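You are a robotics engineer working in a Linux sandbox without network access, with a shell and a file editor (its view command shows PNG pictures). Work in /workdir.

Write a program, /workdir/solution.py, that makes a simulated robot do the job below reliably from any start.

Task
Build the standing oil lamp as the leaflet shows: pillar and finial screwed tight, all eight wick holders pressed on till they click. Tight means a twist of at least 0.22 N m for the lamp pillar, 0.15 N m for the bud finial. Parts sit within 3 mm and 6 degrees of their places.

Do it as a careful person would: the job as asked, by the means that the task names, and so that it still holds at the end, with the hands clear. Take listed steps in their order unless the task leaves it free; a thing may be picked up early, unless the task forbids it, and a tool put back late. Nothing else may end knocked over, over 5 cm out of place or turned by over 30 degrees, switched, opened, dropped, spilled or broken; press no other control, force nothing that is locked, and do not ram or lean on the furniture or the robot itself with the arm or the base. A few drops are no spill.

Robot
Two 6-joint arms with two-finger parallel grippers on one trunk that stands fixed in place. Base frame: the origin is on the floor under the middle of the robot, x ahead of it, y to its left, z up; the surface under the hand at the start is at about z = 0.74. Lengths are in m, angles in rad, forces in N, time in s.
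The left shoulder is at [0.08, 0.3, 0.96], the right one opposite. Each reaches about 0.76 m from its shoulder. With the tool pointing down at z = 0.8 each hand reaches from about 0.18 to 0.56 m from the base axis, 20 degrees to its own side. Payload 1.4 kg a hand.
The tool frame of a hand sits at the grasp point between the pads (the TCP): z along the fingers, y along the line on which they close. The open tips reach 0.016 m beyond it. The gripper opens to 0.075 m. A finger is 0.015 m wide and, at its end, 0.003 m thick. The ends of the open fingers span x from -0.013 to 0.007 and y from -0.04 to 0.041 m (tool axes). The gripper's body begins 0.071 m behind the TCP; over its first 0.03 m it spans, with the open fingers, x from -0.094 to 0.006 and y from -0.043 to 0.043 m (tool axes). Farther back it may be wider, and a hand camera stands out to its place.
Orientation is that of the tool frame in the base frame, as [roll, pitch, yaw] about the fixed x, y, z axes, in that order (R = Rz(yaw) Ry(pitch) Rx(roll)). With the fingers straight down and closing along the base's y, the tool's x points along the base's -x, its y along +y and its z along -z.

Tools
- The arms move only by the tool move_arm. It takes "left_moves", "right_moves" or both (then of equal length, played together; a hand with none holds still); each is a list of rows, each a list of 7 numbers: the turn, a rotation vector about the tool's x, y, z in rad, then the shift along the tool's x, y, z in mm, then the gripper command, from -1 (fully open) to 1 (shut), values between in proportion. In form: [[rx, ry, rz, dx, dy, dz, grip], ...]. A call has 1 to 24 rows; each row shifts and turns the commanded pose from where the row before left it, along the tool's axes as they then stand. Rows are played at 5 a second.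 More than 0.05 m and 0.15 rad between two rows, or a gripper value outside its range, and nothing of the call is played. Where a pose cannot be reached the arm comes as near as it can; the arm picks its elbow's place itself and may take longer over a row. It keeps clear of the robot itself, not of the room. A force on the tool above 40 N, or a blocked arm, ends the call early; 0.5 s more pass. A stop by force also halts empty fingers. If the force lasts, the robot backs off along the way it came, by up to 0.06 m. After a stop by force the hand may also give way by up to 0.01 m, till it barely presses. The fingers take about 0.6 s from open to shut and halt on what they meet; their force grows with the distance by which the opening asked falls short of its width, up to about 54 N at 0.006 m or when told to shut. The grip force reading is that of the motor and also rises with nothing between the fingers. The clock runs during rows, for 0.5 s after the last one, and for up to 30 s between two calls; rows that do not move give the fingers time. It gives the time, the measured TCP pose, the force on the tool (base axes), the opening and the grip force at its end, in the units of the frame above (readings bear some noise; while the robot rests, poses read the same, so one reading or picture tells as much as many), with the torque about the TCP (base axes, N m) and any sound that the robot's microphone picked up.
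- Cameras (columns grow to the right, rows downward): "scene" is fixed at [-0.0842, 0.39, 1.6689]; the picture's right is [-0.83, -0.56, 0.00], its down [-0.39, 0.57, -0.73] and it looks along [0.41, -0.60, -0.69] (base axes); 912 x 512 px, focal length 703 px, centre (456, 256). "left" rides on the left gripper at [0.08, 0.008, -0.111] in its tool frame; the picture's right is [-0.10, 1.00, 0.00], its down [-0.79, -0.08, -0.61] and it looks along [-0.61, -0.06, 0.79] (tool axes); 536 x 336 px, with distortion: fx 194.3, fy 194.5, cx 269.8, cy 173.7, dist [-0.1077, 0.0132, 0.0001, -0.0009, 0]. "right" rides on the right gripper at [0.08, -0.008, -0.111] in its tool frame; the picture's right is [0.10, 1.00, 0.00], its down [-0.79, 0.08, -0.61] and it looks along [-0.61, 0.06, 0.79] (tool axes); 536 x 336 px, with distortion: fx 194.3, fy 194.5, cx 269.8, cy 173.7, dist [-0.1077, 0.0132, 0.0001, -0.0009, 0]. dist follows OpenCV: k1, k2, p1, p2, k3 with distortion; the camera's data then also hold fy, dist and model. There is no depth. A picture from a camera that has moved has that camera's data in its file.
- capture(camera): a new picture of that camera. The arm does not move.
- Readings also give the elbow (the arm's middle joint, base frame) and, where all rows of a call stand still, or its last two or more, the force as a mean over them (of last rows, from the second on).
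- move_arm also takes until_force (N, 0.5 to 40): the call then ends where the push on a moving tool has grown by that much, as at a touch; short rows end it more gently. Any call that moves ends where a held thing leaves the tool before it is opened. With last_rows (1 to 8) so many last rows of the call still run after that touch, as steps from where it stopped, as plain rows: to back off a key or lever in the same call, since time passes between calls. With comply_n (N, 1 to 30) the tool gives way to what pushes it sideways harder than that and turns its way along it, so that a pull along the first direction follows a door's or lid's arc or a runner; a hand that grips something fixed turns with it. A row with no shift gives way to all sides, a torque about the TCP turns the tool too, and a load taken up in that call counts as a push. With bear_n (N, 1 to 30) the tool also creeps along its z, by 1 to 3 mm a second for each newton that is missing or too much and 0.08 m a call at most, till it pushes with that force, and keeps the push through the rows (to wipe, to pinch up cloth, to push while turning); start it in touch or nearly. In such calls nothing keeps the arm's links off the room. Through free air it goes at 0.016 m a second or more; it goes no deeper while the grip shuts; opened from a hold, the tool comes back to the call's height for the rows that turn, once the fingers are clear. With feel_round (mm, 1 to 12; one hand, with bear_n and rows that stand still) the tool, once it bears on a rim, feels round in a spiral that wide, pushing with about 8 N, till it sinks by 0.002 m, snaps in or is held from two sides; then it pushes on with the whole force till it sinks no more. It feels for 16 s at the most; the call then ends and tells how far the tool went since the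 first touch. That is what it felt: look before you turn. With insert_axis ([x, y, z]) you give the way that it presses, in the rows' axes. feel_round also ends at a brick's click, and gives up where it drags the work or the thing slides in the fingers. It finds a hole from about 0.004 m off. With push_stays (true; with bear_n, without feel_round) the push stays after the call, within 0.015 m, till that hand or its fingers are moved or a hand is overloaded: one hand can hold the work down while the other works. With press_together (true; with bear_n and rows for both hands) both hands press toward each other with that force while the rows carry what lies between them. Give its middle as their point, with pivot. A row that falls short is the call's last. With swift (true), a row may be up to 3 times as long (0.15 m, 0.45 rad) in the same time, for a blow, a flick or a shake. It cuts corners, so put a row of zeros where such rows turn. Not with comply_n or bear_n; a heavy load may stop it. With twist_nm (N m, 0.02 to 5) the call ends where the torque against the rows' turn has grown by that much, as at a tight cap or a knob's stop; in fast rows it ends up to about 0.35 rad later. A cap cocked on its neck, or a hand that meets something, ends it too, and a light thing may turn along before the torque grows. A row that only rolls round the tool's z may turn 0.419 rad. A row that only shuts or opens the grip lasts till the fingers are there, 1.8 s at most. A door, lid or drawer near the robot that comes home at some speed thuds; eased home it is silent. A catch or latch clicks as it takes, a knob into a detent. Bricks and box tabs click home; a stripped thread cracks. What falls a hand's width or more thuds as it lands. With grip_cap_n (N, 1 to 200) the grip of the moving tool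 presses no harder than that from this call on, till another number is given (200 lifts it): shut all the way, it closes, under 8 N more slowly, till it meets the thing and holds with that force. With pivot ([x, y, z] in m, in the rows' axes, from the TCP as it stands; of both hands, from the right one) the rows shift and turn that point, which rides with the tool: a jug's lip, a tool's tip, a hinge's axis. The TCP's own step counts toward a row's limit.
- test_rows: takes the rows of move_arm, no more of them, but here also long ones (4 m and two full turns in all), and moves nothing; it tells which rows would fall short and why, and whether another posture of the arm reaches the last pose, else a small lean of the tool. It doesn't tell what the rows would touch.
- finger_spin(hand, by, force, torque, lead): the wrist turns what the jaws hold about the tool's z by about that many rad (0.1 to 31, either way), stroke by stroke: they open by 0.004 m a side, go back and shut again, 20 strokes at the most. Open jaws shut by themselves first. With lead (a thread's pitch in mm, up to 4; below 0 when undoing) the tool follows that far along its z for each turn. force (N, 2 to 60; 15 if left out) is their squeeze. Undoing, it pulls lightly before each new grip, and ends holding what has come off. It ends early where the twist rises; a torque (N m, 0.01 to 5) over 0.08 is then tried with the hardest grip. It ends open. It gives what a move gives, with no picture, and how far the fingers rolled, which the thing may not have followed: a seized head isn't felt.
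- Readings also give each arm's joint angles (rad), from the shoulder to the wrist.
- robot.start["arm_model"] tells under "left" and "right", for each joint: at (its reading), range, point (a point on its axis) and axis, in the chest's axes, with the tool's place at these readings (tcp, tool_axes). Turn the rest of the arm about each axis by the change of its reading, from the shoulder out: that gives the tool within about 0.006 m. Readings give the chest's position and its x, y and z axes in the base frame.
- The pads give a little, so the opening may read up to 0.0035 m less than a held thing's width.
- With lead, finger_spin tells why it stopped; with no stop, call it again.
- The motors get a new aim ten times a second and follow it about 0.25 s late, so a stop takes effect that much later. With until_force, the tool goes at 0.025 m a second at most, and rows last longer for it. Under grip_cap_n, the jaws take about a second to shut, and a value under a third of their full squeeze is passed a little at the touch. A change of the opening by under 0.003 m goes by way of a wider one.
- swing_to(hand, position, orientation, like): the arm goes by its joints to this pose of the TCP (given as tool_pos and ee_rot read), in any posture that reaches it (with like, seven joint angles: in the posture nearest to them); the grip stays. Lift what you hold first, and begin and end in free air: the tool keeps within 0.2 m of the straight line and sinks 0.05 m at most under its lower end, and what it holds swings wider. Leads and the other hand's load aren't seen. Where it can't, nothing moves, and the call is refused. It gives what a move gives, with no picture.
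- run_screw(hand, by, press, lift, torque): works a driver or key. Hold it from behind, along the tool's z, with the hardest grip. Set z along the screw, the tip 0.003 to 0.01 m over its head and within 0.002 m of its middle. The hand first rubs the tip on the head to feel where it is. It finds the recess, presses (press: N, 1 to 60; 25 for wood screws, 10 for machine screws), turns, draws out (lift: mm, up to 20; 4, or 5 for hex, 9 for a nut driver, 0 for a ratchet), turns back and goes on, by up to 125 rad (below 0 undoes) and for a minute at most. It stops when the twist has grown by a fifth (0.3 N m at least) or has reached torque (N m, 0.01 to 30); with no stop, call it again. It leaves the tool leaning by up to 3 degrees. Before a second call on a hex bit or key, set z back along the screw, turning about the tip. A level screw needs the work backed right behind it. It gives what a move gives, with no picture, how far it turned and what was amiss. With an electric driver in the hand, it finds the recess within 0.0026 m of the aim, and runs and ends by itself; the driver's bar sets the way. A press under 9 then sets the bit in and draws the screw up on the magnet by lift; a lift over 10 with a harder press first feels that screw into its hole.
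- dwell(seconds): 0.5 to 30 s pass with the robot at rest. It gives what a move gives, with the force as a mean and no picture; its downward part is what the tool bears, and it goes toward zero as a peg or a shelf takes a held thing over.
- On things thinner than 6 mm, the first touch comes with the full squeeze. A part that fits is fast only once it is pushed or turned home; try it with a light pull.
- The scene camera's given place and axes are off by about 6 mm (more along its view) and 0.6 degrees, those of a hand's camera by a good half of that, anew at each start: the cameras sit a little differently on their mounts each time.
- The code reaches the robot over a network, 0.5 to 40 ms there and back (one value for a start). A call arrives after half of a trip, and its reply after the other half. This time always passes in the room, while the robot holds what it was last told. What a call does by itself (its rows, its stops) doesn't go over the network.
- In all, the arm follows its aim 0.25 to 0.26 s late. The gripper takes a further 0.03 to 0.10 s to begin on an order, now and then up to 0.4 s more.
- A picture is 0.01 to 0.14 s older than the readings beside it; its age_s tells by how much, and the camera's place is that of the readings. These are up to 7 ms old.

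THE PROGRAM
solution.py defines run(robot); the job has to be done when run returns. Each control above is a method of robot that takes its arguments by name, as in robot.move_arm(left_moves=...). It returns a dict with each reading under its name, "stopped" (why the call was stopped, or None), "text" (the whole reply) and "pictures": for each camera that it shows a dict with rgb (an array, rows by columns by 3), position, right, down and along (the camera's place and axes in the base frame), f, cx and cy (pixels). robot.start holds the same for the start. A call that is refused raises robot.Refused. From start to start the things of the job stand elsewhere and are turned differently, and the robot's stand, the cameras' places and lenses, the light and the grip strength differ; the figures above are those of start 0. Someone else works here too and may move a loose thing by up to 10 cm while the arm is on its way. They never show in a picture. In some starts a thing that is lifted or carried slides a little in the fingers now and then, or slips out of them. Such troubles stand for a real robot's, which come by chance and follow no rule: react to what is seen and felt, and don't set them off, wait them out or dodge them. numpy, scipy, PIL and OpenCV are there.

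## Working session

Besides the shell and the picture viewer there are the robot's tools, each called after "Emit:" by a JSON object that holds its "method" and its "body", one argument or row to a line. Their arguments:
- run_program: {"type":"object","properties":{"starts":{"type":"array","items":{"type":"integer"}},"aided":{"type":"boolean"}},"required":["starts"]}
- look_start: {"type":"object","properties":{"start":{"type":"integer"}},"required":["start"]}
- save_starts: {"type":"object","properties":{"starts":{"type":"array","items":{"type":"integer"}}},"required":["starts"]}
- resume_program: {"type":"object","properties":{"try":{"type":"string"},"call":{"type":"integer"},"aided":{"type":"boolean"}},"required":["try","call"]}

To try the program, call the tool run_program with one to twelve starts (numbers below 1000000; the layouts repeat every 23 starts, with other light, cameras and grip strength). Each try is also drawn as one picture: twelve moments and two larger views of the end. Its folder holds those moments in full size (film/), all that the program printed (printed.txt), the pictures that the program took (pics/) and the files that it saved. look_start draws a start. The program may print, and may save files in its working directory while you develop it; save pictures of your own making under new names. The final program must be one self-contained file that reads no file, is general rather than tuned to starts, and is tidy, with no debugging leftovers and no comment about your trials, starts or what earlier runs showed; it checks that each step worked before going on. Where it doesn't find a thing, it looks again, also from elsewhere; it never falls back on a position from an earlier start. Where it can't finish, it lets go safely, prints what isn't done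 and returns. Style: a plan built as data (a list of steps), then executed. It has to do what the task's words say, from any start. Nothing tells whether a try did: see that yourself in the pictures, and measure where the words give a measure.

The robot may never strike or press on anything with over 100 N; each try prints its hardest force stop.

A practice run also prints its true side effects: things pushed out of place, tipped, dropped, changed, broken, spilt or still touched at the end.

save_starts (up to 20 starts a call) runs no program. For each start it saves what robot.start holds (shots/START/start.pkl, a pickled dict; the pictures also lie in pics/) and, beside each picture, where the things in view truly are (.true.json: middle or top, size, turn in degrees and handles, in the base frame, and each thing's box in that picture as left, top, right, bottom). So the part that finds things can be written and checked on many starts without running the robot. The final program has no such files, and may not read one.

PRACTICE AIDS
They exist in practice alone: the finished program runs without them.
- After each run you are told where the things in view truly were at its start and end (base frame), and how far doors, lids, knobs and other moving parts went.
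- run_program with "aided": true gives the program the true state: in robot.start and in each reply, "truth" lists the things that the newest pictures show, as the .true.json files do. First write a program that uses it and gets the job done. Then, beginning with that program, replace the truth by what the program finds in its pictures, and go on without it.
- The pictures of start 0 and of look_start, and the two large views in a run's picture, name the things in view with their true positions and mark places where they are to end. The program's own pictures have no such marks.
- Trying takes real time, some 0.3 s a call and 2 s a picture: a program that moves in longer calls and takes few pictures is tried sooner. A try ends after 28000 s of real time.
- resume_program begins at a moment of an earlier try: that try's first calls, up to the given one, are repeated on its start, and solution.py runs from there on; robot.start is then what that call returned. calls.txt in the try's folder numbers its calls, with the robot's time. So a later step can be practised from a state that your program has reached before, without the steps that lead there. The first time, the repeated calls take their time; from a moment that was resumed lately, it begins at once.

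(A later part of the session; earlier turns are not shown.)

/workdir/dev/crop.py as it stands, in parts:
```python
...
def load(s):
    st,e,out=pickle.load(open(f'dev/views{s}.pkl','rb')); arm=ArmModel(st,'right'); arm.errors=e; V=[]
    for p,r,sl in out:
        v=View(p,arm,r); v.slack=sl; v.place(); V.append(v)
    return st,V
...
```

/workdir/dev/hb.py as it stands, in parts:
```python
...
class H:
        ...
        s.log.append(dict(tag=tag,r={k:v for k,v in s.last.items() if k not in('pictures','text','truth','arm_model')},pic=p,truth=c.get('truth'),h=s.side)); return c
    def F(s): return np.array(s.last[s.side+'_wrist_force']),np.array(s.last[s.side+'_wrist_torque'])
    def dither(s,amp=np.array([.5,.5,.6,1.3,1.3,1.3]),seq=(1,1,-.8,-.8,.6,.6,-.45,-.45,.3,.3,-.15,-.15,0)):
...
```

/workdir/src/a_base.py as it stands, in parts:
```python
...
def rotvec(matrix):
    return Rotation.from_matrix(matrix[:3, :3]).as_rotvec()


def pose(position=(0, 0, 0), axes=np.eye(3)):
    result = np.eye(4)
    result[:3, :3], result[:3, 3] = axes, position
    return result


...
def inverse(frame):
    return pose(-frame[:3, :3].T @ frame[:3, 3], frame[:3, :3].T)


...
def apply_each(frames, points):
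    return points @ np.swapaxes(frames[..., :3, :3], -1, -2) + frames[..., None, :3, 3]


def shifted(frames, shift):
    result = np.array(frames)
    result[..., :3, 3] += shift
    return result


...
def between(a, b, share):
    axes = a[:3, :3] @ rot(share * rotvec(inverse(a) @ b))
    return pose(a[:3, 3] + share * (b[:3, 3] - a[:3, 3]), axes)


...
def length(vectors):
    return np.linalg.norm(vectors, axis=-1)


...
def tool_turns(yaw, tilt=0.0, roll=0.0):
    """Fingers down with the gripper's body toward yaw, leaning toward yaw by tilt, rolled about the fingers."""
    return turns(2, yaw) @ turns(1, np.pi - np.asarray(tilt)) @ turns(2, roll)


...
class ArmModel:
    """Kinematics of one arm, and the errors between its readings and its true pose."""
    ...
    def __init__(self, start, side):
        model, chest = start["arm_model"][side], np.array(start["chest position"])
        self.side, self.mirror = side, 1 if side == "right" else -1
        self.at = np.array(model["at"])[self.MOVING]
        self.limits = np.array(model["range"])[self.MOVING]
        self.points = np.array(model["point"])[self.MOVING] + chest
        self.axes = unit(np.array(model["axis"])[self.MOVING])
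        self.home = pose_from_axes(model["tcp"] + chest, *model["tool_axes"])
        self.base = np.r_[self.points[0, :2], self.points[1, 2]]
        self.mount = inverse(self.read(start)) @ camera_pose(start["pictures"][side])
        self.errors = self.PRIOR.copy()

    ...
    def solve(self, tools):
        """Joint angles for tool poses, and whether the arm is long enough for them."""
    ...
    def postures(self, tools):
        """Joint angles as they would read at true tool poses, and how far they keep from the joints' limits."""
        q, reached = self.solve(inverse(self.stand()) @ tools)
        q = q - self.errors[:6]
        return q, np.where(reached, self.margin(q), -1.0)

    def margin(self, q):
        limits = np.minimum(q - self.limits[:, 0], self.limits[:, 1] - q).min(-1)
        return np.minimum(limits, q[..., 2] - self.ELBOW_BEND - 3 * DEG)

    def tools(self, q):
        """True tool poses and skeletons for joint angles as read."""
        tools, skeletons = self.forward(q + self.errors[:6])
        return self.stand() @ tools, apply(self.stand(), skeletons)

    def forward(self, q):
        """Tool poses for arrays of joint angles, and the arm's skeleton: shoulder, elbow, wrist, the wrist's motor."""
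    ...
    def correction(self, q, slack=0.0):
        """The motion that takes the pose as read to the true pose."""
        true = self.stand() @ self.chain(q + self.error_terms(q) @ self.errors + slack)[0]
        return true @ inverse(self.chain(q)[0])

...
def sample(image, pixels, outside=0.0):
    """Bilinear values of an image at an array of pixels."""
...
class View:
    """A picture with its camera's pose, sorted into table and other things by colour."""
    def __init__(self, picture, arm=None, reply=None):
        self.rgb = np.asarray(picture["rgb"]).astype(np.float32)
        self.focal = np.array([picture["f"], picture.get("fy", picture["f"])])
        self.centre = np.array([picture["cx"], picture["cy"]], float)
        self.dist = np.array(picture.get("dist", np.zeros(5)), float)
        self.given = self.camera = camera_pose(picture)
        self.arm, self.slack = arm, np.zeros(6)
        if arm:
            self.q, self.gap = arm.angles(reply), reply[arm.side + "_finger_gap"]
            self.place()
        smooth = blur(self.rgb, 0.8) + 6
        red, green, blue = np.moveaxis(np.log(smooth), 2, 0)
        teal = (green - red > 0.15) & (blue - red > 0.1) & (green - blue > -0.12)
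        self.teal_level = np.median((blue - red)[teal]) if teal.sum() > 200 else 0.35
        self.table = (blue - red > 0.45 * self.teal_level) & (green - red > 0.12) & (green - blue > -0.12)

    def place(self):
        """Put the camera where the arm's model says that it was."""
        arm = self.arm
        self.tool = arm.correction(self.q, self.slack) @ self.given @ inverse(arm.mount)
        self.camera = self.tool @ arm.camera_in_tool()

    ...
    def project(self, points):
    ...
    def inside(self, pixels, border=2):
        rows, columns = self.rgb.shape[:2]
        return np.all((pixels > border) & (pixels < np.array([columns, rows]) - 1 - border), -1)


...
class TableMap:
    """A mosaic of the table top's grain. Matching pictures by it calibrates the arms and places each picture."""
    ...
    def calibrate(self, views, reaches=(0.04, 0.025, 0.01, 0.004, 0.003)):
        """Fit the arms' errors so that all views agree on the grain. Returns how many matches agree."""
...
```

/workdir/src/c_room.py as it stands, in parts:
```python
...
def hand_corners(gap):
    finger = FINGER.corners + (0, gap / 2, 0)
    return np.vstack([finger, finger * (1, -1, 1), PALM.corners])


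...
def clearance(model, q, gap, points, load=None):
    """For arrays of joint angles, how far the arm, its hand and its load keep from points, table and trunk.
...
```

```bash
cd /workdir; cat > src/d_hand.py <<'EOF'
from c_room import *


# ---------------------------------------------------------------- moving a hand

class Trouble(Exception):
    """A step did not go as meant."""


class Hand:
    """One arm, moved by true poses of its tool."""

    OPEN = 0.075

    def __init__(self, robot, side):
        self.robot, self.side, self.reply = robot, side, robot.start
        self.model = ArmModel(robot.start, side)
        self.command, self.grip = self.model.read(robot.start), -1.0
        self.lead, self.slack = np.zeros(6), np.zeros(6)
        self.load, self.sounds = None, ""

    @property
    def q(self):
        return self.model.solve(self.model.read(self.reply))[0]

    @property
    def tool(self):
        return self.model.correction(self.q, self.slack) @ self.model.read(self.reply)

    @property
    def gap(self):
        return self.reply[self.side + "_finger_gap"]

    @property
    def push(self):
        """The force with which the hand bears down."""
        return self.reply.get(self.side + "_mean force", self.reply[self.side + "_wrist_force"])[2]

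    @property
    def twist(self):
        return self.reply[self.side + "_wrist_torque"][2]

    def as_read(self, tool):
        """The pose that the arm reads when its tool truly stands at this one."""
        q = self.model.postures(tool)[0]
        for _ in range(2):
            read = inverse(self.model.correction(q, self.slack)) @ tool
            q = self.model.solve(read)[0]
        return read

    def rows_to(self, command, step=0.045):
        start, self.command = self.command, command
        change = inverse(start) @ command
        count = int(max(length(change[:3, 3]) / step, length(rotvec(change)) / 0.145)) + 1
        poses = [between(start, command, k / count) for k in range(count + 1)]
        changes = [inverse(a) @ b for a, b in zip(poses, poses[1:])]
        return [np.r_[rotvec(change), change[:3, 3] / MM, self.grip].tolist() for change in changes]

    def still(self, count):
        return [[0.0] * 6 + [self.grip]] * count

    def play(self, rows, **options):
        """Play rows. Returns why they were cut short, or None."""
        for first in range(0, len(rows), 24):
            self.reply = self.robot.move_arm(**{self.side + "_moves": rows[first:first + 24]}, **options)
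            self.sounds += str(self.reply.get("heard", ""))
            cause = self.reply["stopped"] or next((key for key in self.reply if "out of reach" in key), None)
            if cause:
                self.command = self.model.read(self.reply)
                self.lead[:] = 0
                return cause
        return None

    def move(self, *tools, step=0.045, rest=2, **options):
        """Go through true poses. Returns why the move was cut short, or None."""
        rows = []
        for tool in tools:
            read = self.as_read(tool)
            rows += self.rows_to(pose(read[:3, 3] + self.lead[3:], rot(self.lead[:3]) @ read[:3, :3]), step)
        return self.play(rows + self.still(rest), **options)

    def go(self, *tools, **options):
        cause = self.move(*tools, **options)
        if cause:
            raise Trouble(cause)

    def sweep(self, postures, steps):
        """Go through joint postures, with rows of at most the given lengths."""
        self.lead[:], self.slack, rows = 0, np.zeros(6), []
        for q, step in zip(postures, steps):
            rows += self.rows_to(self.model.forward(q)[0], step)
        cause = self.play(rows + self.still(2))
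        if cause:
            raise Trouble(cause)

    def miss(self, tool):
        now = self.tool
        return np.r_[rotvec(tool @ inverse(now)), tool[:3, 3] - now[:3, 3]]

    def learn(self, tool, axes=(1, 1, 1)):
        """Lead the command by what the soft joints fall short of this pose."""
        miss = self.miss(tool)
        self.lead += 0.7 * np.r_[miss[:3] * (abs(miss[:3]) > 0.6 * DEG), miss[3:] * axes]
        self.lead = np.clip(self.lead, *np.outer((-1, 1), np.repeat((4 * DEG, 0.02), 3)))

    def settle(self, tool, tolerance=0.7 * MM, step=0.012):
        for _ in range(5):
            self.go(tool, step=step)
            miss = self.miss(tool)
            if length(miss[3:]) < tolerance and length(miss[:3]) < 1.2 * DEG:
                break
            self.learn(tool)

    def open_to(self, gap):
        self.grip = float(np.clip(1 - 2 * gap / self.OPEN, -1, 1))
        self.play(self.still(3))

    def shut(self):
        self.grip = 1.0
        self.play(self.still(4))

    def picture(self):
        return View(self.robot.capture(camera=self.side)["pictures"][self.side], self.model, self.reply)
EOF
cat > dev/tour.py <<'EOF'
import sys; sys.path.insert(0,'/workdir/src')
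from d_hand import *
TOUR = [(-10, .22, .98, 50, 5), (-45, .24, .99, 20, 22), (-35, .26, .93, -35, 8), (-15, .29, 1.02, 0, 30), (0, .29, .93, -55, 12),
        (15, .22, .99, -20, 18), (25, .32, .95, 40, 25), (50, .33, .98, 0, 32), (42, .30, 1.0, -45, 20), (30, .30, .93, 0, -8)]
def tour(m):
    b,r,z,y,t=np.array(TOUR).T; b=b*DEG*m.mirror
    return m.solve(shifted(tool_turns(b+y*DEG*m.mirror,t*DEG),np.c_[m.base[0]+r*np.cos(b),m.base[1]+r*np.sin(b),z]))[0]
PARK=np.array([-50,-25,115,70,90,0])*DEG
if __name__=='__main__':
    import pickle; np.set_printoptions(precision=3,suppress=True)
    st=pickle.load(open('shots/0/start.pkl','rb')); m=ArmModel(st,'right'); q=np.vstack([tour(m),PARK]); print(q/DEG, m.margin(q)/DEG, clearance(m,q,.075,np.zeros((1,3))))
    T,sk=m.tools(q); C=apply_each(T,hand_corners(.075)); print(C[...,0].max(1),C[...,2].min(1),sk[:,-1],T[-1])
EOF
python dev/tour.py
```

```text
[[ -4.625  -8.03  111.373  73.094  86.49  -44.516]
 [-46.916 -17.104 116.878  59.679  81.962 -20.457]
 [-37.424   0.227 114.926  58.093  94.297  32.322]
 [-15.    -13.588 109.741  53.847  90.      0.   ]
 [ -1.347   3.941 110.849  58.03   99.64   53.047]
 [ 15.886 -18.033 116.92   64.226  96.325  19.946]
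 [ 21.232   0.852 110.802  49.736  73.002 -40.963]
 [ 50.     -6.913 114.103  40.81   90.      0.   ]
 [ 44.176  -0.005  99.435  66.674 104.528  45.396]
 [ 30.     24.12   88.588  75.293  90.     -0.   ]
 [-50.    -25.    115.     70.     90.      0.   ]] [14.906 28.321 29.907 34.153 29.97  23.774 38.264 47.19  21.326 12.707
 18.   ] [0.04  0.04  0.04  0.04  0.04  0.038 0.04  0.04  0.04  0.04  0.03 ]
[0.384 0.316 0.359 0.409 0.446 0.351 0.431 0.352 0.356 0.437 0.276] [0.963 0.973 0.913 1.003 0.913 0.973 0.933 0.963 0.983 0.913 1.001] [[ 0.359 -0.324  1.153]
 [ 0.248 -0.502  1.182]
 [ 0.327 -0.504  1.108]
 [ 0.347 -0.377  1.216]
 [ 0.414 -0.308  1.109]
 [ 0.318 -0.226  1.179]
 [ 0.39  -0.172  1.138]
 [ 0.272 -0.047  1.176]
 [ 0.309 -0.058  1.186]
 [ 0.429 -0.087  1.08 ]
 [ 0.211 -0.48   1.21 ]] [[-0.604  0.766  0.22   0.185]
 [ 0.72   0.643 -0.262 -0.449]
 [-0.342  0.    -0.94   1.019]
 [ 0.     0.     0.     1.   ]]
```

```bash
cd /workdir; cat > solution.py <<'EOF'
import sys,pickle; sys.path.insert(0,'/workdir/dev')
from tour import *
def run(robot):
    L=[]; T={}
    for side in ('right','left'):
        h=Hand(robot,side)
        for q in list(tour(h.model))+[PARK]:
            P=np.linspace(h.q,q,7)[1:]; h.sweep(P,[.045]*6)
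            c=robot.capture(camera=side); L.append((side,c['pictures'][side],{k:v for k,v in h.reply.items() if k not in('text','truth')}))
            for t in c['truth']: T[t['name'],tuple(t['centre'])]=t
    pickle.dump((robot.start,L,robot.capture(camera='scene')['pictures']['scene'],list(T.values())),open('tour.pkl','wb'))
EOF
```

```text
(no output)
```

Emit:
{"method": "run_program", "body": {
  "starts": [1,2,5,7,9,10,13,15],
  "aided": true
}}

```text
start 1: the program crashed; ended at 26 s after 19 calls; force stops 0; side effects: none; picture: runs/013_start1/film.png
truly, at the start (base frame, m): oil lamp foot middle [0.574, -0.04, 0.797], turned -39.0 degrees; drip plate middle [0.71, -0.125, 0.752], turned 50.0 degrees; pot-shaped knop middle [0.354, -0.059, 0.755], turned -49.0 degrees; ribbed ring middle [0.433, -0.206, 0.749], turned -14.0 degrees; five-beaked oil dish middle [0.463, 0.097, 0.752], turned -37.0 degrees; lamp baluster middle [0.283, -0.003, 0.756], turned 0.0 degrees; three-beaked oil dish middle [0.773, -0.299, 0.751], turned -25.0 degrees; lamp pillar middle [0.681, -0.37, 0.804], turned -48.0 degrees; bud finial middle [0.61, -0.337, 0.764], turned -63.0 degrees; wick holder middle [0.359, 0.033, 0.755], turned 37.0 degrees; wick holder middle [0.66, -0.256, 0.755], turned -120.0 degrees; wick holder middle [0.578, -0.229, 0.755], turned -87.0 degrees; wick holder middle [0.443, -0.1, 0.767], turned 79.0 degrees; wick holder middle [0.552, -0.201, 0.767], turned -130.0 degrees; wick holder middle [0.376, -0.12, 0.755], turned 126.0 degrees; wick holder middle [0.31, 0.128, 0.755], turned 78.0 degrees
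truly, at the end (base frame, m): oil lamp foot middle [0.574, -0.04, 0.797], turned -39.0 degrees; drip plate middle [0.71, -0.125, 0.752], turned 50.0 degrees; pot-shaped knop middle [0.354, -0.059, 0.755], turned -49.0 degrees; ribbed ring middle [0.433, -0.206, 0.749], turned -14.0 degrees; five-beaked oil dish middle [0.463, 0.097, 0.752], turned -37.0 degrees; lamp baluster middle [0.283, -0.003, 0.756], turned 0.0 degrees; three-beaked oil dish middle [0.773, -0.299, 0.751], turned -25.0 degrees; lamp pillar middle [0.681, -0.37, 0.804], turned -48.0 degrees; bud finial middle [0.61, -0.337, 0.764], turned -63.0 degrees; wick holder middle [0.359, 0.033, 0.755], turned 37.0 degrees; wick holder middle [0.66, -0.256, 0.755], turned -120.0 degrees; wick holder middle [0.578, -0.229, 0.755], turned -87.0 degrees; wick holder middle [0.443, -0.1, 0.767], turned 79.0 degrees; wick holder middle [0.552, -0.201, 0.767], turned -130.0 degrees; wick holder middle [0.376, -0.12, 0.755], turned 126.0 degrees; wick holder middle [0.31, 0.128, 0.755], turned 78.0 degrees
Traceback (most recent call last):
  File "solution.py", line 8, in run
    P=np.linspace(h.q,q,7)[1:]; h.sweep(P,[.045]*6)
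                                ~~~~~~~^^^^^^^^^^^^
  File "/workdir/src/d_hand.py", line 94, in sweep
    raise Trouble(cause)
d_hand.Trouble: right hand out of reach, approached as far as the arm can

start 2: the program crashed; ended at 20 s after 15 calls; force stops 0; side effects: none; picture: runs/013_start2/film.png
truly, at the start (base frame, m): oil lamp foot middle [0.437, -0.334, 0.797], turned 81.0 degrees; drip plate middle [0.468, -0.545, 0.752], turned 90.0 degrees; pot-shaped knop middle [0.308, -0.221, 0.755], turned -90.0 degrees; ribbed ring middle [0.452, -0.011, 0.749], turned 76.0 degrees; five-beaked oil dish middle [0.431, -0.152, 0.752], turned -78.0 degrees; lamp baluster middle [0.275, -0.057, 0.756], turned 156.0 degrees; three-beaked oil dish middle [0.423, -0.72, 0.751], turned 73.0 degrees; lamp pillar middle [0.272, -0.534, 0.804], turned -5.0 degrees; bud finial middle [0.298, -0.713, 0.764], turned 40.0 degrees; wick holder middle [0.227, -0.152, 0.755], turned 77.0 degrees; wick holder middle [0.216, -0.39, 0.755], turned 96.0 degrees; wick holder middle [0.328, -0.463, 0.747], turned 178.0 degrees; wick holder middle [0.257, -0.182, 0.755], turned -151.0 degrees; wick holder middle [0.295, -0.157, 0.755], turned 63.0 degrees; wick holder middle [0.382, -0.535, 0.755], turned -140.0 degrees; wick holder middle [0.23, -0.378, 0.747], turned 75.0 degrees
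truly, at the end (base frame, m): oil lamp foot middle [0.437, -0.334, 0.797], turned 81.0 degrees; drip plate middle [0.468, -0.545, 0.752], turned 90.0 degrees; pot-shaped knop middle [0.308, -0.221, 0.755], turned -90.0 degrees; ribbed ring middle [0.452, -0.011, 0.749], turned 76.0 degrees; five-beaked oil dish middle [0.431, -0.152, 0.752], turned -78.0 degrees; lamp baluster middle [0.275, -0.057, 0.756], turned 156.0 degrees; three-beaked oil dish middle [0.423, -0.72, 0.751], turned 73.0 degrees; lamp pillar middle [0.272, -0.534, 0.804], turned -5.0 degrees; bud finial middle [0.298, -0.713, 0.764], turned 40.0 degrees; wick holder middle [0.227, -0.152, 0.755], turned 77.0 degrees; wick holder middle [0.216, -0.39, 0.755], turned 96.0 degrees; wick holder middle [0.328, -0.463, 0.747], turned 178.0 degrees; wick holder middle [0.257, -0.182, 0.755], turned -151.0 degrees; wick holder middle [0.295, -0.157, 0.755], turned 63.0 degrees; wick holder middle [0.382, -0.535, 0.755], turned -140.0 degrees; wick holder middle [0.23, -0.378, 0.747], turned 75.0 degrees
Traceback (most recent call last):
  File "solution.py", line 8, in run
    P=np.linspace(h.q,q,7)[1:]; h.sweep(P,[.045]*6)
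                                ~~~~~~~^^^^^^^^^^^^
  File "/workdir/src/d_hand.py", line 94, in sweep
    raise Trouble(cause)
d_hand.Trouble: right hand out of reach, approached as far as the arm can

start 5: the program ran to its end; ended at 61 s after 45 calls; force stops 0; side effects: none; picture: runs/013_start5/film.png
truly, at the start (base frame, m): oil lamp foot middle [0.56, -0.289, 0.797], turned -95.0 degrees; drip plate middle [0.57, -0.473, 0.752], turned -85.0 degrees; pot-shaped knop middle [0.347, -0.122, 0.755], turned -31.0 degrees; ribbed ring middle [0.402, -0.009, 0.749], turned -84.0 degrees; five-beaked oil dish middle [0.557, -0.118, 0.752], turned -90.0 degrees; lamp baluster middle [0.518, 0.04, 0.756], turned 25.0 degrees; three-beaked oil dish middle [0.496, -0.678, 0.751], turned 116.0 degrees; lamp pillar middle [0.424, -0.514, 0.804], turned -11.0 degrees; bud finial middle [0.312, -0.225, 0.764], turned -141.0 degrees; wick holder middle [0.334, -0.516, 0.755], turned 146.0 degrees; wick holder middle [0.418, -0.149, 0.755], turned 90.0 degrees; wick holder middle [0.368, -0.392, 0.767], turned 16.0 degrees; wick holder middle [0.429, -0.094, 0.755], turned -43.0 degrees; wick holder middle [0.472, -0.392, 0.755], turned -146.0 degrees; wick holder middle [0.446, 0.039, 0.755], turned 167.0 degrees; wick holder middle [0.43, -0.229, 0.767], turned 45.0 degrees
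truly, at the end (base frame, m): oil lamp foot middle [0.56, -0.289, 0.797], turned -95.0 degrees; drip plate middle [0.57, -0.473, 0.752], turned -85.0 degrees; pot-shaped knop middle [0.347, -0.122, 0.755], turned -31.0 degrees; ribbed ring middle [0.402, -0.009, 0.749], turned -84.0 degrees; five-beaked oil dish middle [0.557, -0.118, 0.752], turned -90.0 degrees; three-beaked oil dish middle [0.496, -0.678, 0.751], turned 116.0 degrees; lamp pillar middle [0.424, -0.514, 0.804], turned -11.0 degrees; bud finial middle [0.312, -0.225, 0.764], turned -141.0 degrees; wick holder middle [0.334, -0.516, 0.755], turned 146.0 degrees; wick holder middle [0.418, -0.149, 0.755], turned 90.0 degrees; wick holder middle [0.368, -0.392, 0.767], turned 16.0 degrees; wick holder middle [0.429, -0.094, 0.755], turned -43.0 degrees; wick holder middle [0.472, -0.392, 0.755], turned -146.0 degrees; wick holder middle [0.446, 0.039, 0.755], turned 167.0 degrees; wick holder middle [0.43, -0.229, 0.767], turned 45.0 degrees; wick holder middle [0.449, -0.466, 0.755], turned 80.0 degrees

start 7: the program ran to its end; ended at 63 s after 45 calls; force stops 0; side effects: none; picture: runs/013_start7/film.png
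truly, at the start (base frame, m): oil lamp foot middle [0.52, 0.166, 0.797], turned -45.0 degrees; drip plate middle [0.62, 0.073, 0.752], turned 130.0 degrees; pot-shaped knop middle [0.191, 0.19, 0.755], turned 71.0 degrees; ribbed ring middle [0.288, 0.317, 0.749], turned -55.0 degrees; five-beaked oil dish middle [0.406, 0.279, 0.752], turned -47.0 degrees; lamp baluster middle [0.29, 0.212, 0.756], turned 148.0 degrees; three-beaked oil dish middle [0.689, -0.136, 0.751], turned -63.0 degrees; lamp pillar middle [0.786, 0.05, 0.804], turned 16.0 degrees; bud finial middle [0.533, -0.017, 0.764], turned -80.0 degrees; wick holder middle [0.34, 0.131, 0.755], turned 13.0 degrees; wick holder middle [0.496, 0.064, 0.755], turned -68.0 degrees; wick holder middle [0.341, 0.066, 0.755], turned -49.0 degrees; wick holder middle [0.476, -0.1, 0.755], turned -26.0 degrees; wick holder middle [0.574, -0.049, 0.755], turned -27.0 degrees; wick holder middle [0.325, 0.383, 0.755], turned 137.0 degrees; wick holder middle [0.345, 0.198, 0.755], turned 142.0 degrees
truly, at the end (base frame, m): oil lamp foot middle [0.52, 0.166, 0.797], turned -45.0 degrees; drip plate middle [0.62, 0.073, 0.752], turned 130.0 degrees; pot-shaped knop middle [0.191, 0.19, 0.755], turned 71.0 degrees; ribbed ring middle [0.288, 0.317, 0.749], turned -55.0 degrees; five-beaked oil dish middle [0.406, 0.279, 0.752], turned -47.0 degrees; lamp baluster middle [0.29, 0.212, 0.756], turned 148.0 degrees; three-beaked oil dish middle [0.689, -0.136, 0.751], turned -63.0 degrees; lamp pillar middle [0.786, 0.05, 0.804], turned 16.0 degrees; bud finial middle [0.533, -0.017, 0.764], turned -80.0 degrees; wick holder middle [0.34, 0.131, 0.755], turned 13.0 degrees; wick holder middle [0.496, 0.064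, 0.755], turned -68.0 degrees; wick holder middle [0.341, 0.066, 0.755], turned -49.0 degrees; wick holder middle [0.476, -0.1, 0.755], turned -26.0 degrees; wick holder middle [0.574, -0.049, 0.755], turned -27.0 degrees; wick holder middle [0.325, 0.383, 0.755], turned 137.0 degrees; wick holder middle [0.345, 0.198, 0.755], turned 142.0 degrees

start 9: the program ran to its end; ended at 61 s after 45 calls; force stops 0; side effects: none; picture: runs/013_start9/film.png
truly, at the start (base frame, m): oil lamp foot middle [0.567, 0.052, 0.797], turned -50.0 degrees; drip plate middle [0.675, -0.039, 0.752], turned -45.0 degrees; pot-shaped knop middle [0.279, 0.328, 0.755], turned -158.0 degrees; ribbed ring middle [0.366, 0.284, 0.749], turned -78.0 degrees; five-beaked oil dish middle [0.435, 0.175, 0.752], turned -44.0 degrees; lamp baluster middle [0.234, 0.129, 0.756], turned 126.0 degrees; three-beaked oil dish middle [0.76, -0.235, 0.751], turned -94.0 degrees; lamp pillar middle [0.582, -0.098, 0.804], turned -30.0 degrees; bud finial middle [0.621, -0.155, 0.764], turned -148.0 degrees; wick holder middle [0.419, 0.057, 0.767], turned 37.0 degrees; wick holder middle [0.283, 0.154, 0.755], turned 162.0 degrees; wick holder middle [0.747, -0.08, 0.755], turned -69.0 degrees; wick holder middle [0.389, -0.057, 0.755], turned 49.0 degrees; wick holder middle [0.317, 0.083, 0.755], turned 64.0 degrees; wick holder middle [0.404, -0.116, 0.755], turned -153.0 degrees; wick holder middle [0.327, 0.035, 0.755], turned 145.0 degrees
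truly, at the end (base frame, m): oil lamp foot middle [0.567, 0.052, 0.797], turned -50.0 degrees; drip plate middle [0.675, -0.039, 0.752], turned -45.0 degrees; pot-shaped knop middle [0.279, 0.328, 0.755], turned -158.0 degrees; ribbed ring middle [0.366, 0.284, 0.749], turned -78.0 degrees; five-beaked oil dish middle [0.435, 0.175, 0.752], turned -44.0 degrees; lamp baluster middle [0.234, 0.129, 0.756], turned 126.0 degrees; three-beaked oil dish middle [0.76, -0.235, 0.751], turned -94.0 degrees; lamp pillar middle [0.582, -0.098, 0.804], turned -30.0 degrees; bud finial middle [0.621, -0.155, 0.764], turned -148.0 degrees; wick holder middle [0.419, 0.057, 0.767], turned 37.0 degrees; wick holder middle [0.283, 0.154, 0.755], turned 162.0 degrees; wick holder middle [0.747, -0.08, 0.755], turned -69.0 degrees; wick holder middle [0.389, -0.057, 0.755], turned 49.0 degrees; wick holder middle [0.317, 0.083, 0.755], turned 64.0 degrees; wick holder middle [0.404, -0.116, 0.755], turned -153.0 degrees; wick holder middle [0.327, 0.035, 0.755], turned 145.0 degrees

start 10: the program ran to its end; ended at 61 s after 45 calls; force stops 0; side effects: none; picture: runs/013_start10/film.png
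truly, at the start (base frame, m): oil lamp foot middle [0.454, 0.056, 0.797], turned -93.0 degrees; drip plate middle [0.462, -0.101, 0.752], turned -85.0 degrees; pot-shaped knop middle [0.316, 0.189, 0.755], turned -70.0 degrees; ribbed ring middle [0.508, 0.403, 0.749], turned -47.0 degrees; five-beaked oil dish middle [0.448, 0.227, 0.752], turned -83.0 degrees; lamp baluster middle [0.323, 0.375, 0.756], turned -32.0 degrees; three-beaked oil dish middle [0.349, -0.224, 0.751], turned -88.0 degrees; lamp pillar middle [0.266, -0.109, 0.804], turned 28.0 degrees; bud finial middle [0.364, -0.318, 0.764], turned -156.0 degrees; wick holder middle [0.452, 0.349, 0.755], turned -29.0 degrees; wick holder middle [0.229, 0.262, 0.755], turned -43.0 degrees; wick holder middle [0.214, -0.191, 0.755], turned -84.0 degrees; wick holder middle [0.326, 0.282, 0.755], turned 31.0 degrees; wick holder middle [0.339, 0.248, 0.755], turned -90.0 degrees; wick holder middle [0.251, -0.175, 0.755], turned 156.0 degrees; wick holder middle [0.467, -0.238, 0.755], turned -45.0 degrees
truly, at the end (base frame, m): oil lamp foot middle [0.454, 0.056, 0.797], turned -93.0 degrees; drip plate middle [0.462, -0.101, 0.752], turned -85.0 degrees; ribbed ring middle [0.508, 0.403, 0.749], turned -47.0 degrees; five-beaked oil dish middle [0.448, 0.227, 0.752], turned -83.0 degrees; lamp baluster middle [0.323, 0.375, 0.756], turned -32.0 degrees; three-beaked oil dish middle [0.349, -0.224, 0.751], turned -88.0 degrees; lamp pillar middle [0.266, -0.109, 0.804], turned 28.0 degrees; bud finial middle [0.364, -0.318, 0.764], turned -156.0 degrees; wick holder middle [0.452, 0.349, 0.755], turned -29.0 degrees; wick holder middle [0.214, -0.191, 0.755], turned -84.0 degrees; wick holder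 middle [0.326, 0.282, 0.755], turned 31.0 degrees; wick holder middle [0.339, 0.248, 0.755], turned -90.0 degrees; wick holder middle [0.251, -0.175, 0.755], turned 156.0 degrees; wick holder middle [0.467, -0.238, 0.755], turned -45.0 degrees; wick holder middle [0.256, -0.252, 0.755], turned 11.0 degrees

start 13: the program ran to its end; ended at 62 s after 45 calls; force stops 0; side effects: none; picture: runs/013_start13/film.png
truly, at the start (base frame, m): oil lamp foot middle [0.557, 0.076, 0.797], turned -49.0 degrees; drip plate middle [0.652, -0.037, 0.752], turned -36.0 degrees; pot-shaped knop middle [0.321, 0.129, 0.755], turned 139.0 degrees; ribbed ring middle [0.242, 0.241, 0.749], turned 149.0 degrees; five-beaked oil dish middle [0.43, 0.186, 0.752], turned -46.0 degrees; lamp baluster middle [0.328, 0.298, 0.756], turned -79.0 degrees; three-beaked oil dish middle [0.71, -0.225, 0.751], turned -48.0 degrees; lamp pillar middle [0.575, -0.125, 0.804], turned 168.0 degrees; bud finial middle [0.657, -0.309, 0.764], turned 137.0 degrees; wick holder middle [0.436, -0.145, 0.755], turned 13.0 degrees; wick holder middle [0.273, 0.069, 0.755], turned 155.0 degrees; wick holder middle [0.76, -0.146, 0.755], turned 168.0 degrees; wick holder middle [0.273, 0.147, 0.755], turned -55.0 degrees; wick holder middle [0.528, -0.226, 0.755], turned -13.0 degrees; wick holder middle [0.433, 0.033, 0.755], turned 4.0 degrees; wick holder middle [0.354, -0.062, 0.755], turned -111.0 degrees
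truly, at the end (base frame, m): oil lamp foot middle [0.557, 0.076, 0.797], turned -49.0 degrees; drip plate middle [0.652, -0.037, 0.752], turned -36.0 degrees; pot-shaped knop middle [0.321, 0.129, 0.755], turned 139.0 degrees; ribbed ring middle [0.242, 0.241, 0.749], turned 149.0 degrees; five-beaked oil dish middle [0.43, 0.186, 0.752], turned -46.0 degrees; lamp baluster middle [0.328, 0.298, 0.756], turned -79.0 degrees; three-beaked oil dish middle [0.71, -0.225, 0.751], turned -48.0 degrees; lamp pillar middle [0.575, -0.125, 0.804], turned 168.0 degrees; bud finial middle [0.657, -0.309, 0.764], turned 137.0 degrees; wick holder middle [0.436, -0.145, 0.755], turned 13.0 degrees; wick holder middle [0.273, 0.069, 0.755], turned 155.0 degrees; wick holder middle [0.76, -0.146, 0.755], turned 168.0 degrees; wick holder middle [0.273, 0.147, 0.755], turned -55.0 degrees; wick holder middle [0.528, -0.226, 0.755], turned -13.0 degrees; wick holder middle [0.433, 0.033, 0.755], turned 4.0 degrees; wick holder middle [0.354, -0.062, 0.755], turned -111.0 degrees

start 15: the program ran to its end; ended at 61 s after 45 calls; force stops 0; side effects: none; picture: runs/013_start15/film.png
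truly, at the start (base frame, m): oil lamp foot middle [0.494, -0.295, 0.797], turned -90.0 degrees; drip plate middle [0.507, -0.449, 0.752], turned -79.0 degrees; pot-shaped knop middle [0.352, -0.088, 0.755], turned -14.0 degrees; ribbed ring middle [0.454, 0.046, 0.749], turned 52.0 degrees; five-beaked oil dish middle [0.489, -0.124, 0.752], turned -96.0 degrees; lamp baluster middle [0.33, -0.17, 0.756], turned 146.0 degrees; three-beaked oil dish middle [0.396, -0.677, 0.751], turned -2.0 degrees; lamp pillar middle [0.468, -0.577, 0.804], turned 119.0 degrees; bud finial middle [0.266, -0.294, 0.764], turned -31.0 degrees; wick holder middle [0.329, -0.409, 0.747], turned -8.0 degrees; wick holder middle [0.308, -0.494, 0.755], turned 40.0 degrees; wick holder middle [0.41, -0.5, 0.755], turned -128.0 degrees; wick holder middle [0.3, -0.433, 0.755], turned 163.0 degrees; wick holder middle [0.257, -0.342, 0.755], turned 163.0 degrees; wick holder middle [0.396, -0.257, 0.755], turned -46.0 degrees; wick holder middle [0.547, -0.562, 0.755], turned -71.0 degrees
truly, at the end (base frame, m): oil lamp foot middle [0.494, -0.295, 0.797], turned -90.0 degrees; drip plate middle [0.507, -0.449, 0.752], turned -79.0 degrees; pot-shaped knop middle [0.352, -0.088, 0.755], turned -14.0 degrees; ribbed ring middle [0.454, 0.046, 0.749], turned 52.0 degrees; five-beaked oil dish middle [0.489, -0.124, 0.752], turned -96.0 degrees; lamp baluster middle [0.33, -0.17, 0.756], turned 146.0 degrees; three-beaked oil dish middle [0.396, -0.677, 0.751], turned -2.0 degrees; lamp pillar middle [0.468, -0.577, 0.804], turned 119.0 degrees; bud finial middle [0.266, -0.294, 0.764], turned -31.0 degrees; wick holder middle [0.329, -0.409, 0.747], turned -8.0 degrees; wick holder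 middle [0.308, -0.494, 0.755], turned 40.0 degrees; wick holder middle [0.41, -0.5, 0.755], turned -128.0 degrees; wick holder middle [0.3, -0.433, 0.755], turned 163.0 degrees; wick holder middle [0.257, -0.342, 0.755], turned 163.0 degrees; wick holder middle [0.396, -0.257, 0.755], turned -46.0 degrees; wick holder middle [0.547, -0.562, 0.755], turned -71.0 degrees
```

```bash
cd /workdir; cat > dev/cal.py <<'EOF'
import sys,pickle,time; sys.path.insert(0,'/workdir/src')
from d_hand import *
np.set_printoptions(precision=2,suppress=True,linewidth=190)
import os
def load(run):
    st,L,scene,T=pickle.load(open(f'/workdir/runs/{run}/tour.pkl','rb')); M={k:ArmModel(st,k) for k in('right','left')}
    V=[View(p,M[s],r) for s,p,r in L]; f=f'/workdir/runs/{run}/cal.pkl'; table=TableMap()
    if os.path.exists(f):
        E,S=pickle.load(open(f,'rb'))
        for k in M: M[k].errors=E[k]
        for v,s in zip(V,S): v.slack=s; v.place()
    else:
        t=time.time(); n=table.calibrate(V); print(run,n,'%.0fs'%(time.time()-t),[ (k,M[k].errors[:6]/DEG,M[k].errors[18:20]/DEG,M[k].errors[20:]/MM) for k in M],flush=True)
        pickle.dump(({k:M[k].errors for k in M},[v.slack for v in V]),open(f,'wb'))
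    return st,M,V,scene,T
def ortho(V,z=TABLE_Z,cell=.002):
    P=np.moveaxis(np.mgrid[.95:.1:-cell,.75:-.95:-cell],0,-1); P=np.dstack([P,np.full(P.shape[:2],z)]); S=[]
    for v in V:
        u=v.project(P); a=sample(v.rgb,u); a[~v.inside(u)|(a.max(-1)<45)|(length(P-v.eye)>.7)]=np.nan; S.append(a)
    import warnings; warnings.simplefilter('ignore')
    return np.nan_to_num(np.nanmedian(S,0)).astype(np.uint8)[...,::-1]
if __name__=='__main__':
    for run in sys.argv[1:]:
        st,M,V,scene,T=load(run); cv2.imwrite(f'/workdir/view/o_{run}.png',ortho(V))
EOF
export OMP_NUM_THREADS=1 OPENBLAS_NUM_THREADS=1; (python dev/cal.py 013_start{1,2,5,7} & python dev/cal.py 013_start{9,10,13,15}; wait)
python -c "
import cv2,numpy as np
I=[cv2.imread(f'view/o_013_start{s}.png') for s in (1,2,5,7,9,10,13,15)]
cv2.imwrite('view/a.png',np.vstack([np.hstack(I[i:i+2]) for i in range(0,8,2)]))"
```

```text
013_start9 3229 29s [('right', array([-0.53,  0.63,  0.39,  0.38,  0.52, -1.33]), array([ 0.05, -1.14]), array([ 0.89,  0.95, -1.47])), ('left', array([ 0.77,  0.32,  0.37, -1.35,  0.2 ,  1.81]), array([-0.02, -1.27]), array([-0.89, -0.95, -1.83]))]
013_start10 6278 48s [('right', array([ 0.01,  0.27,  1.05, -1.91,  1.22,  1.61]), array([ 0.13, -1.25]), array([-0.07, -0.36,  0.38])), ('left', array([-0.11,  0.41, -0.19, -1.32, -1.3 ,  1.42]), array([ 0.14, -1.07]), array([ 0.07,  0.36, -1.6 ]))]
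013_start13 3287 29s [('right', array([ 0.22, -0.4 ,  1.36, -0.28,  0.15, -2.82]), array([ 0.04, -0.57]), array([-0.19,  1.88, -0.56])), ('left', array([-0.08,  0.64,  0.46,  1.22,  1.01,  5.6 ]), array([ 0.07, -1.48]), array([ 0.19, -1.88, -3.1 ]))]
013_start15 5202 41s [('right', array([ 1.8 ,  0.46,  0.02, -1.09,  0.01,  2.97]), array([ 0.1 , -1.28]), array([-2.87, -2.28, -2.75])), ('left', array([-2.42,  0.67, -0.12,  5.  , -1.87,  1.3 ]), array([ 0.47, -0.86]), array([ 2.87,  2.28, -4.88]))]Traceback (most recent call last):
  File "/workdir/dev/cal.py", line 24, in <module>
    st,M,V,scene,T=load(run); cv2.imwrite(f'/workdir/view/o_{run}.png',ortho(V))
                   ~~~~^^^^^
  File "/workdir/dev/cal.py", line 6, in load
    st,L,scene,T=pickle.load(open(f'/workdir/runs/{run}/tour.pkl','rb')); M={k:ArmModel(st,k) for k in('right','left')}
                             ~~~~^^^^^^^^^^^^^^^^^^^^^^^^^^^^^^^^^^^^^^
FileNotFoundError: [Errno 2] No such file or directory: '/workdir/runs/013_start1/tour.pkl'
[ WARN:0@0.010] global loadsave.cpp:275 findDecoder imread_('view/o_013_start1.png'): can't open/read file: check file path/integrity
[ WARN:0@0.010] global loadsave.cpp:275 findDecoder imread_('view/o_013_start2.png'): can't open/read file: check file path/integrity
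[ WARN:0@0.010] global loadsave.cpp:275 findDecoder imread_('view/o_013_start5.png'): can't open/read file: check file path/integrity
[ WARN:0@0.010] global loadsave.cpp:275 findDecoder imread_('view/o_013_start7.png'): can't open/read file: check file path/integrity
Traceback (most recent call last):
  File "<string>", line 4, in <module>
    cv2.imwrite('view/a.png',np.vstack([np.hstack(I[i:i+2]) for i in range(0,8,2)]))
                             ~~~~~~~~~^^^^^^^^^^^^^^^^^^^^^^^^^^^^^^^^^^^^^^^^^^^^^
ValueError: all the input arrays must have same number of dimensions, but the array at index 0 has 2 dimension(s) and the array at index 2 has 3 dimension(s)
```

View /workdir/view/a.png

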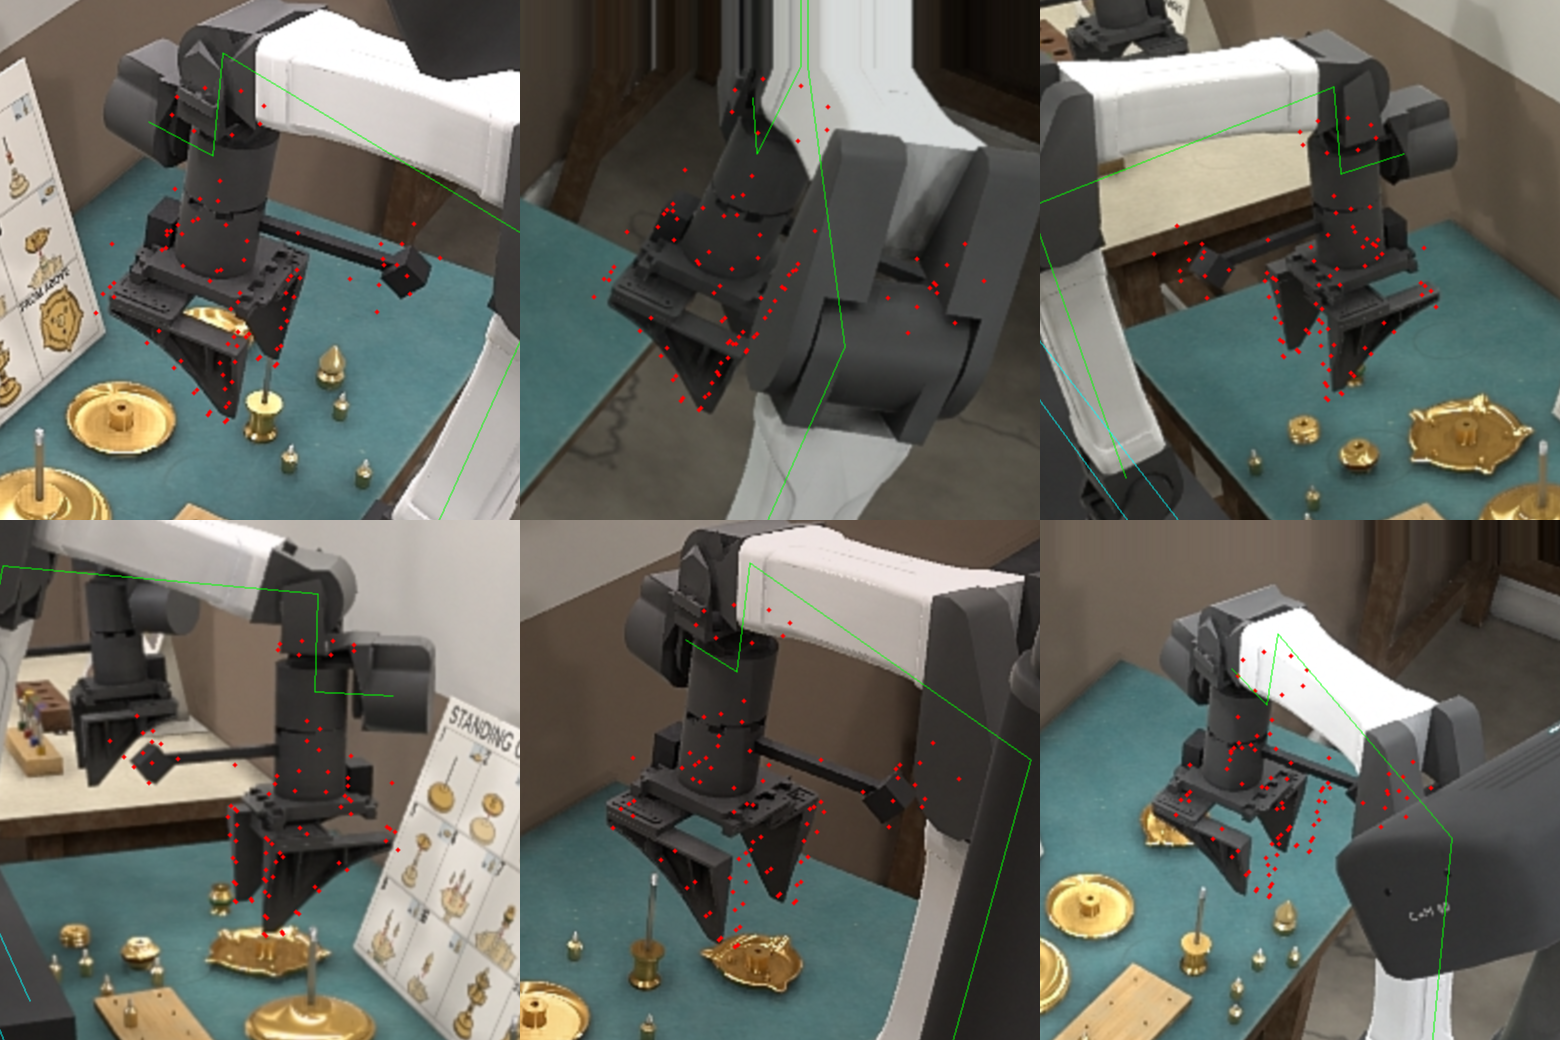

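```bash
cd /workdir; python - <<'EOF'
import pickle
for s in range(23):
    st=pickle.load(open(f'shots/{s}/start.pkl','rb')); print(s,st['left_tool_pos'],st['right_tool_pos'],end=' | ' if s%2==0 else '\n')
EOF
export OMP_NUM_THREADS=1 OPENBLAS_NUM_THREADS=1; (python dev/cal.py 013_start5 & python dev/cal.py 013_start7; wait)
python -c "
import cv2,numpy as np
I=[cv2.imread(f'view/o_013_start{s}.png') for s in (5,7,9,10,13,15)]
cv2.imwrite('view/a.png',np.vstack([np.hstack(I[i:i+2]) for i in range(0,6,2)]))"
```

```text
0 [0.3087, 0.3017, 1.0067] [0.2505, -0.3517, 1.0085] | 1 [0.271, 0.0455, 1.0092] [0.2319, -0.4855, 1.033]
2 [0.2685, -0.0513, 0.9642] [0.2734, -0.3602, 1.0261] | 3 [0.2713, -0.0423, 0.9637] [0.1861, -0.6274, 0.9636]
4 [0.2711, -0.0308, 0.9639] [0.3442, -0.3777, 0.9631] | 5 [0.3091, 0.3015, 1.033] [0.2648, -0.3731, 1.0343]
6 [0.3089, 0.2984, 1.0078] [0.2983, -0.3464, 1.0089] | 7 [0.3352, 0.255, 1.0093] [0.2692, -0.046, 1.0097]
8 [0.3089, 0.3019, 1.0079] [0.2608, -0.2968, 1.0087] | 9 [0.3059, 0.1345, 1.0094] [0.2684, -0.4494, 1.0276]
10 [0.3211, 0.2315, 1.0089] [0.2648, -0.0667, 1.0093] | 11 [0.3085, 0.2994, 1.0072] [0.2626, -0.297, 1.0086]
12 [0.2721, -0.0238, 0.9639] [0.3083, -0.4769, 0.963] | 13 [0.306, 0.1341, 1.0092] [0.2662, -0.4533, 1.0071]
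14 [0.2725, 0.0347, 1.0093] [0.3036, -0.2536, 1.0089] | 15 [0.3092, 0.3022, 1.0073] [0.2687, -0.3941, 1.0088]
16 [0.3091, 0.3004, 1.0079] [0.273, -0.4199, 1.0091] | 17 [0.3091, 0.2987, 1.0075] [0.2715, -0.3583, 1.0087]
18 [0.2609, 0.0799, 1.0095] [0.2783, -0.1846, 1.0091] | 19 [0.2677, 0.057, 1.0091] [0.2996, -0.1471, 1.0095]
20 [0.266, 0.0605, 1.0053] [0.3261, -0.2225, 0.963] | 21 [0.3088, 0.3016, 1.0082] [0.3104, -0.4475, 1.0089]
22 [0.2568, 0.0958, 1.0092] [0.3261, -0.224, 1.0089] | 013_start7 2876 26s [('right', array([ 2.47,  0.19, -0.68, -3.87,  0.54, -0.24]), array([-0.06, -0.34]), array([-3.2 , -0.03,  0.33])), ('left', array([-2.24,  0.06, -0.47,  3.34, -0.8 , -3.24]), array([ 0.1 , -0.68]), array([ 3.2 ,  0.03, -4.59]))]
013_start5 4266 37s [('right', array([ 0.57, -0.49,  0.62,  0.09,  0.81, -4.84]), array([ 0.24, -0.61]), array([-0.68,  4.3 , -2.38])), ('left', array([-0.47,  0.22,  0.45,  1.85,  0.31, -2.27]), array([-0.02, -1.01]), array([ 0.68, -4.3 , -2.52]))]
```

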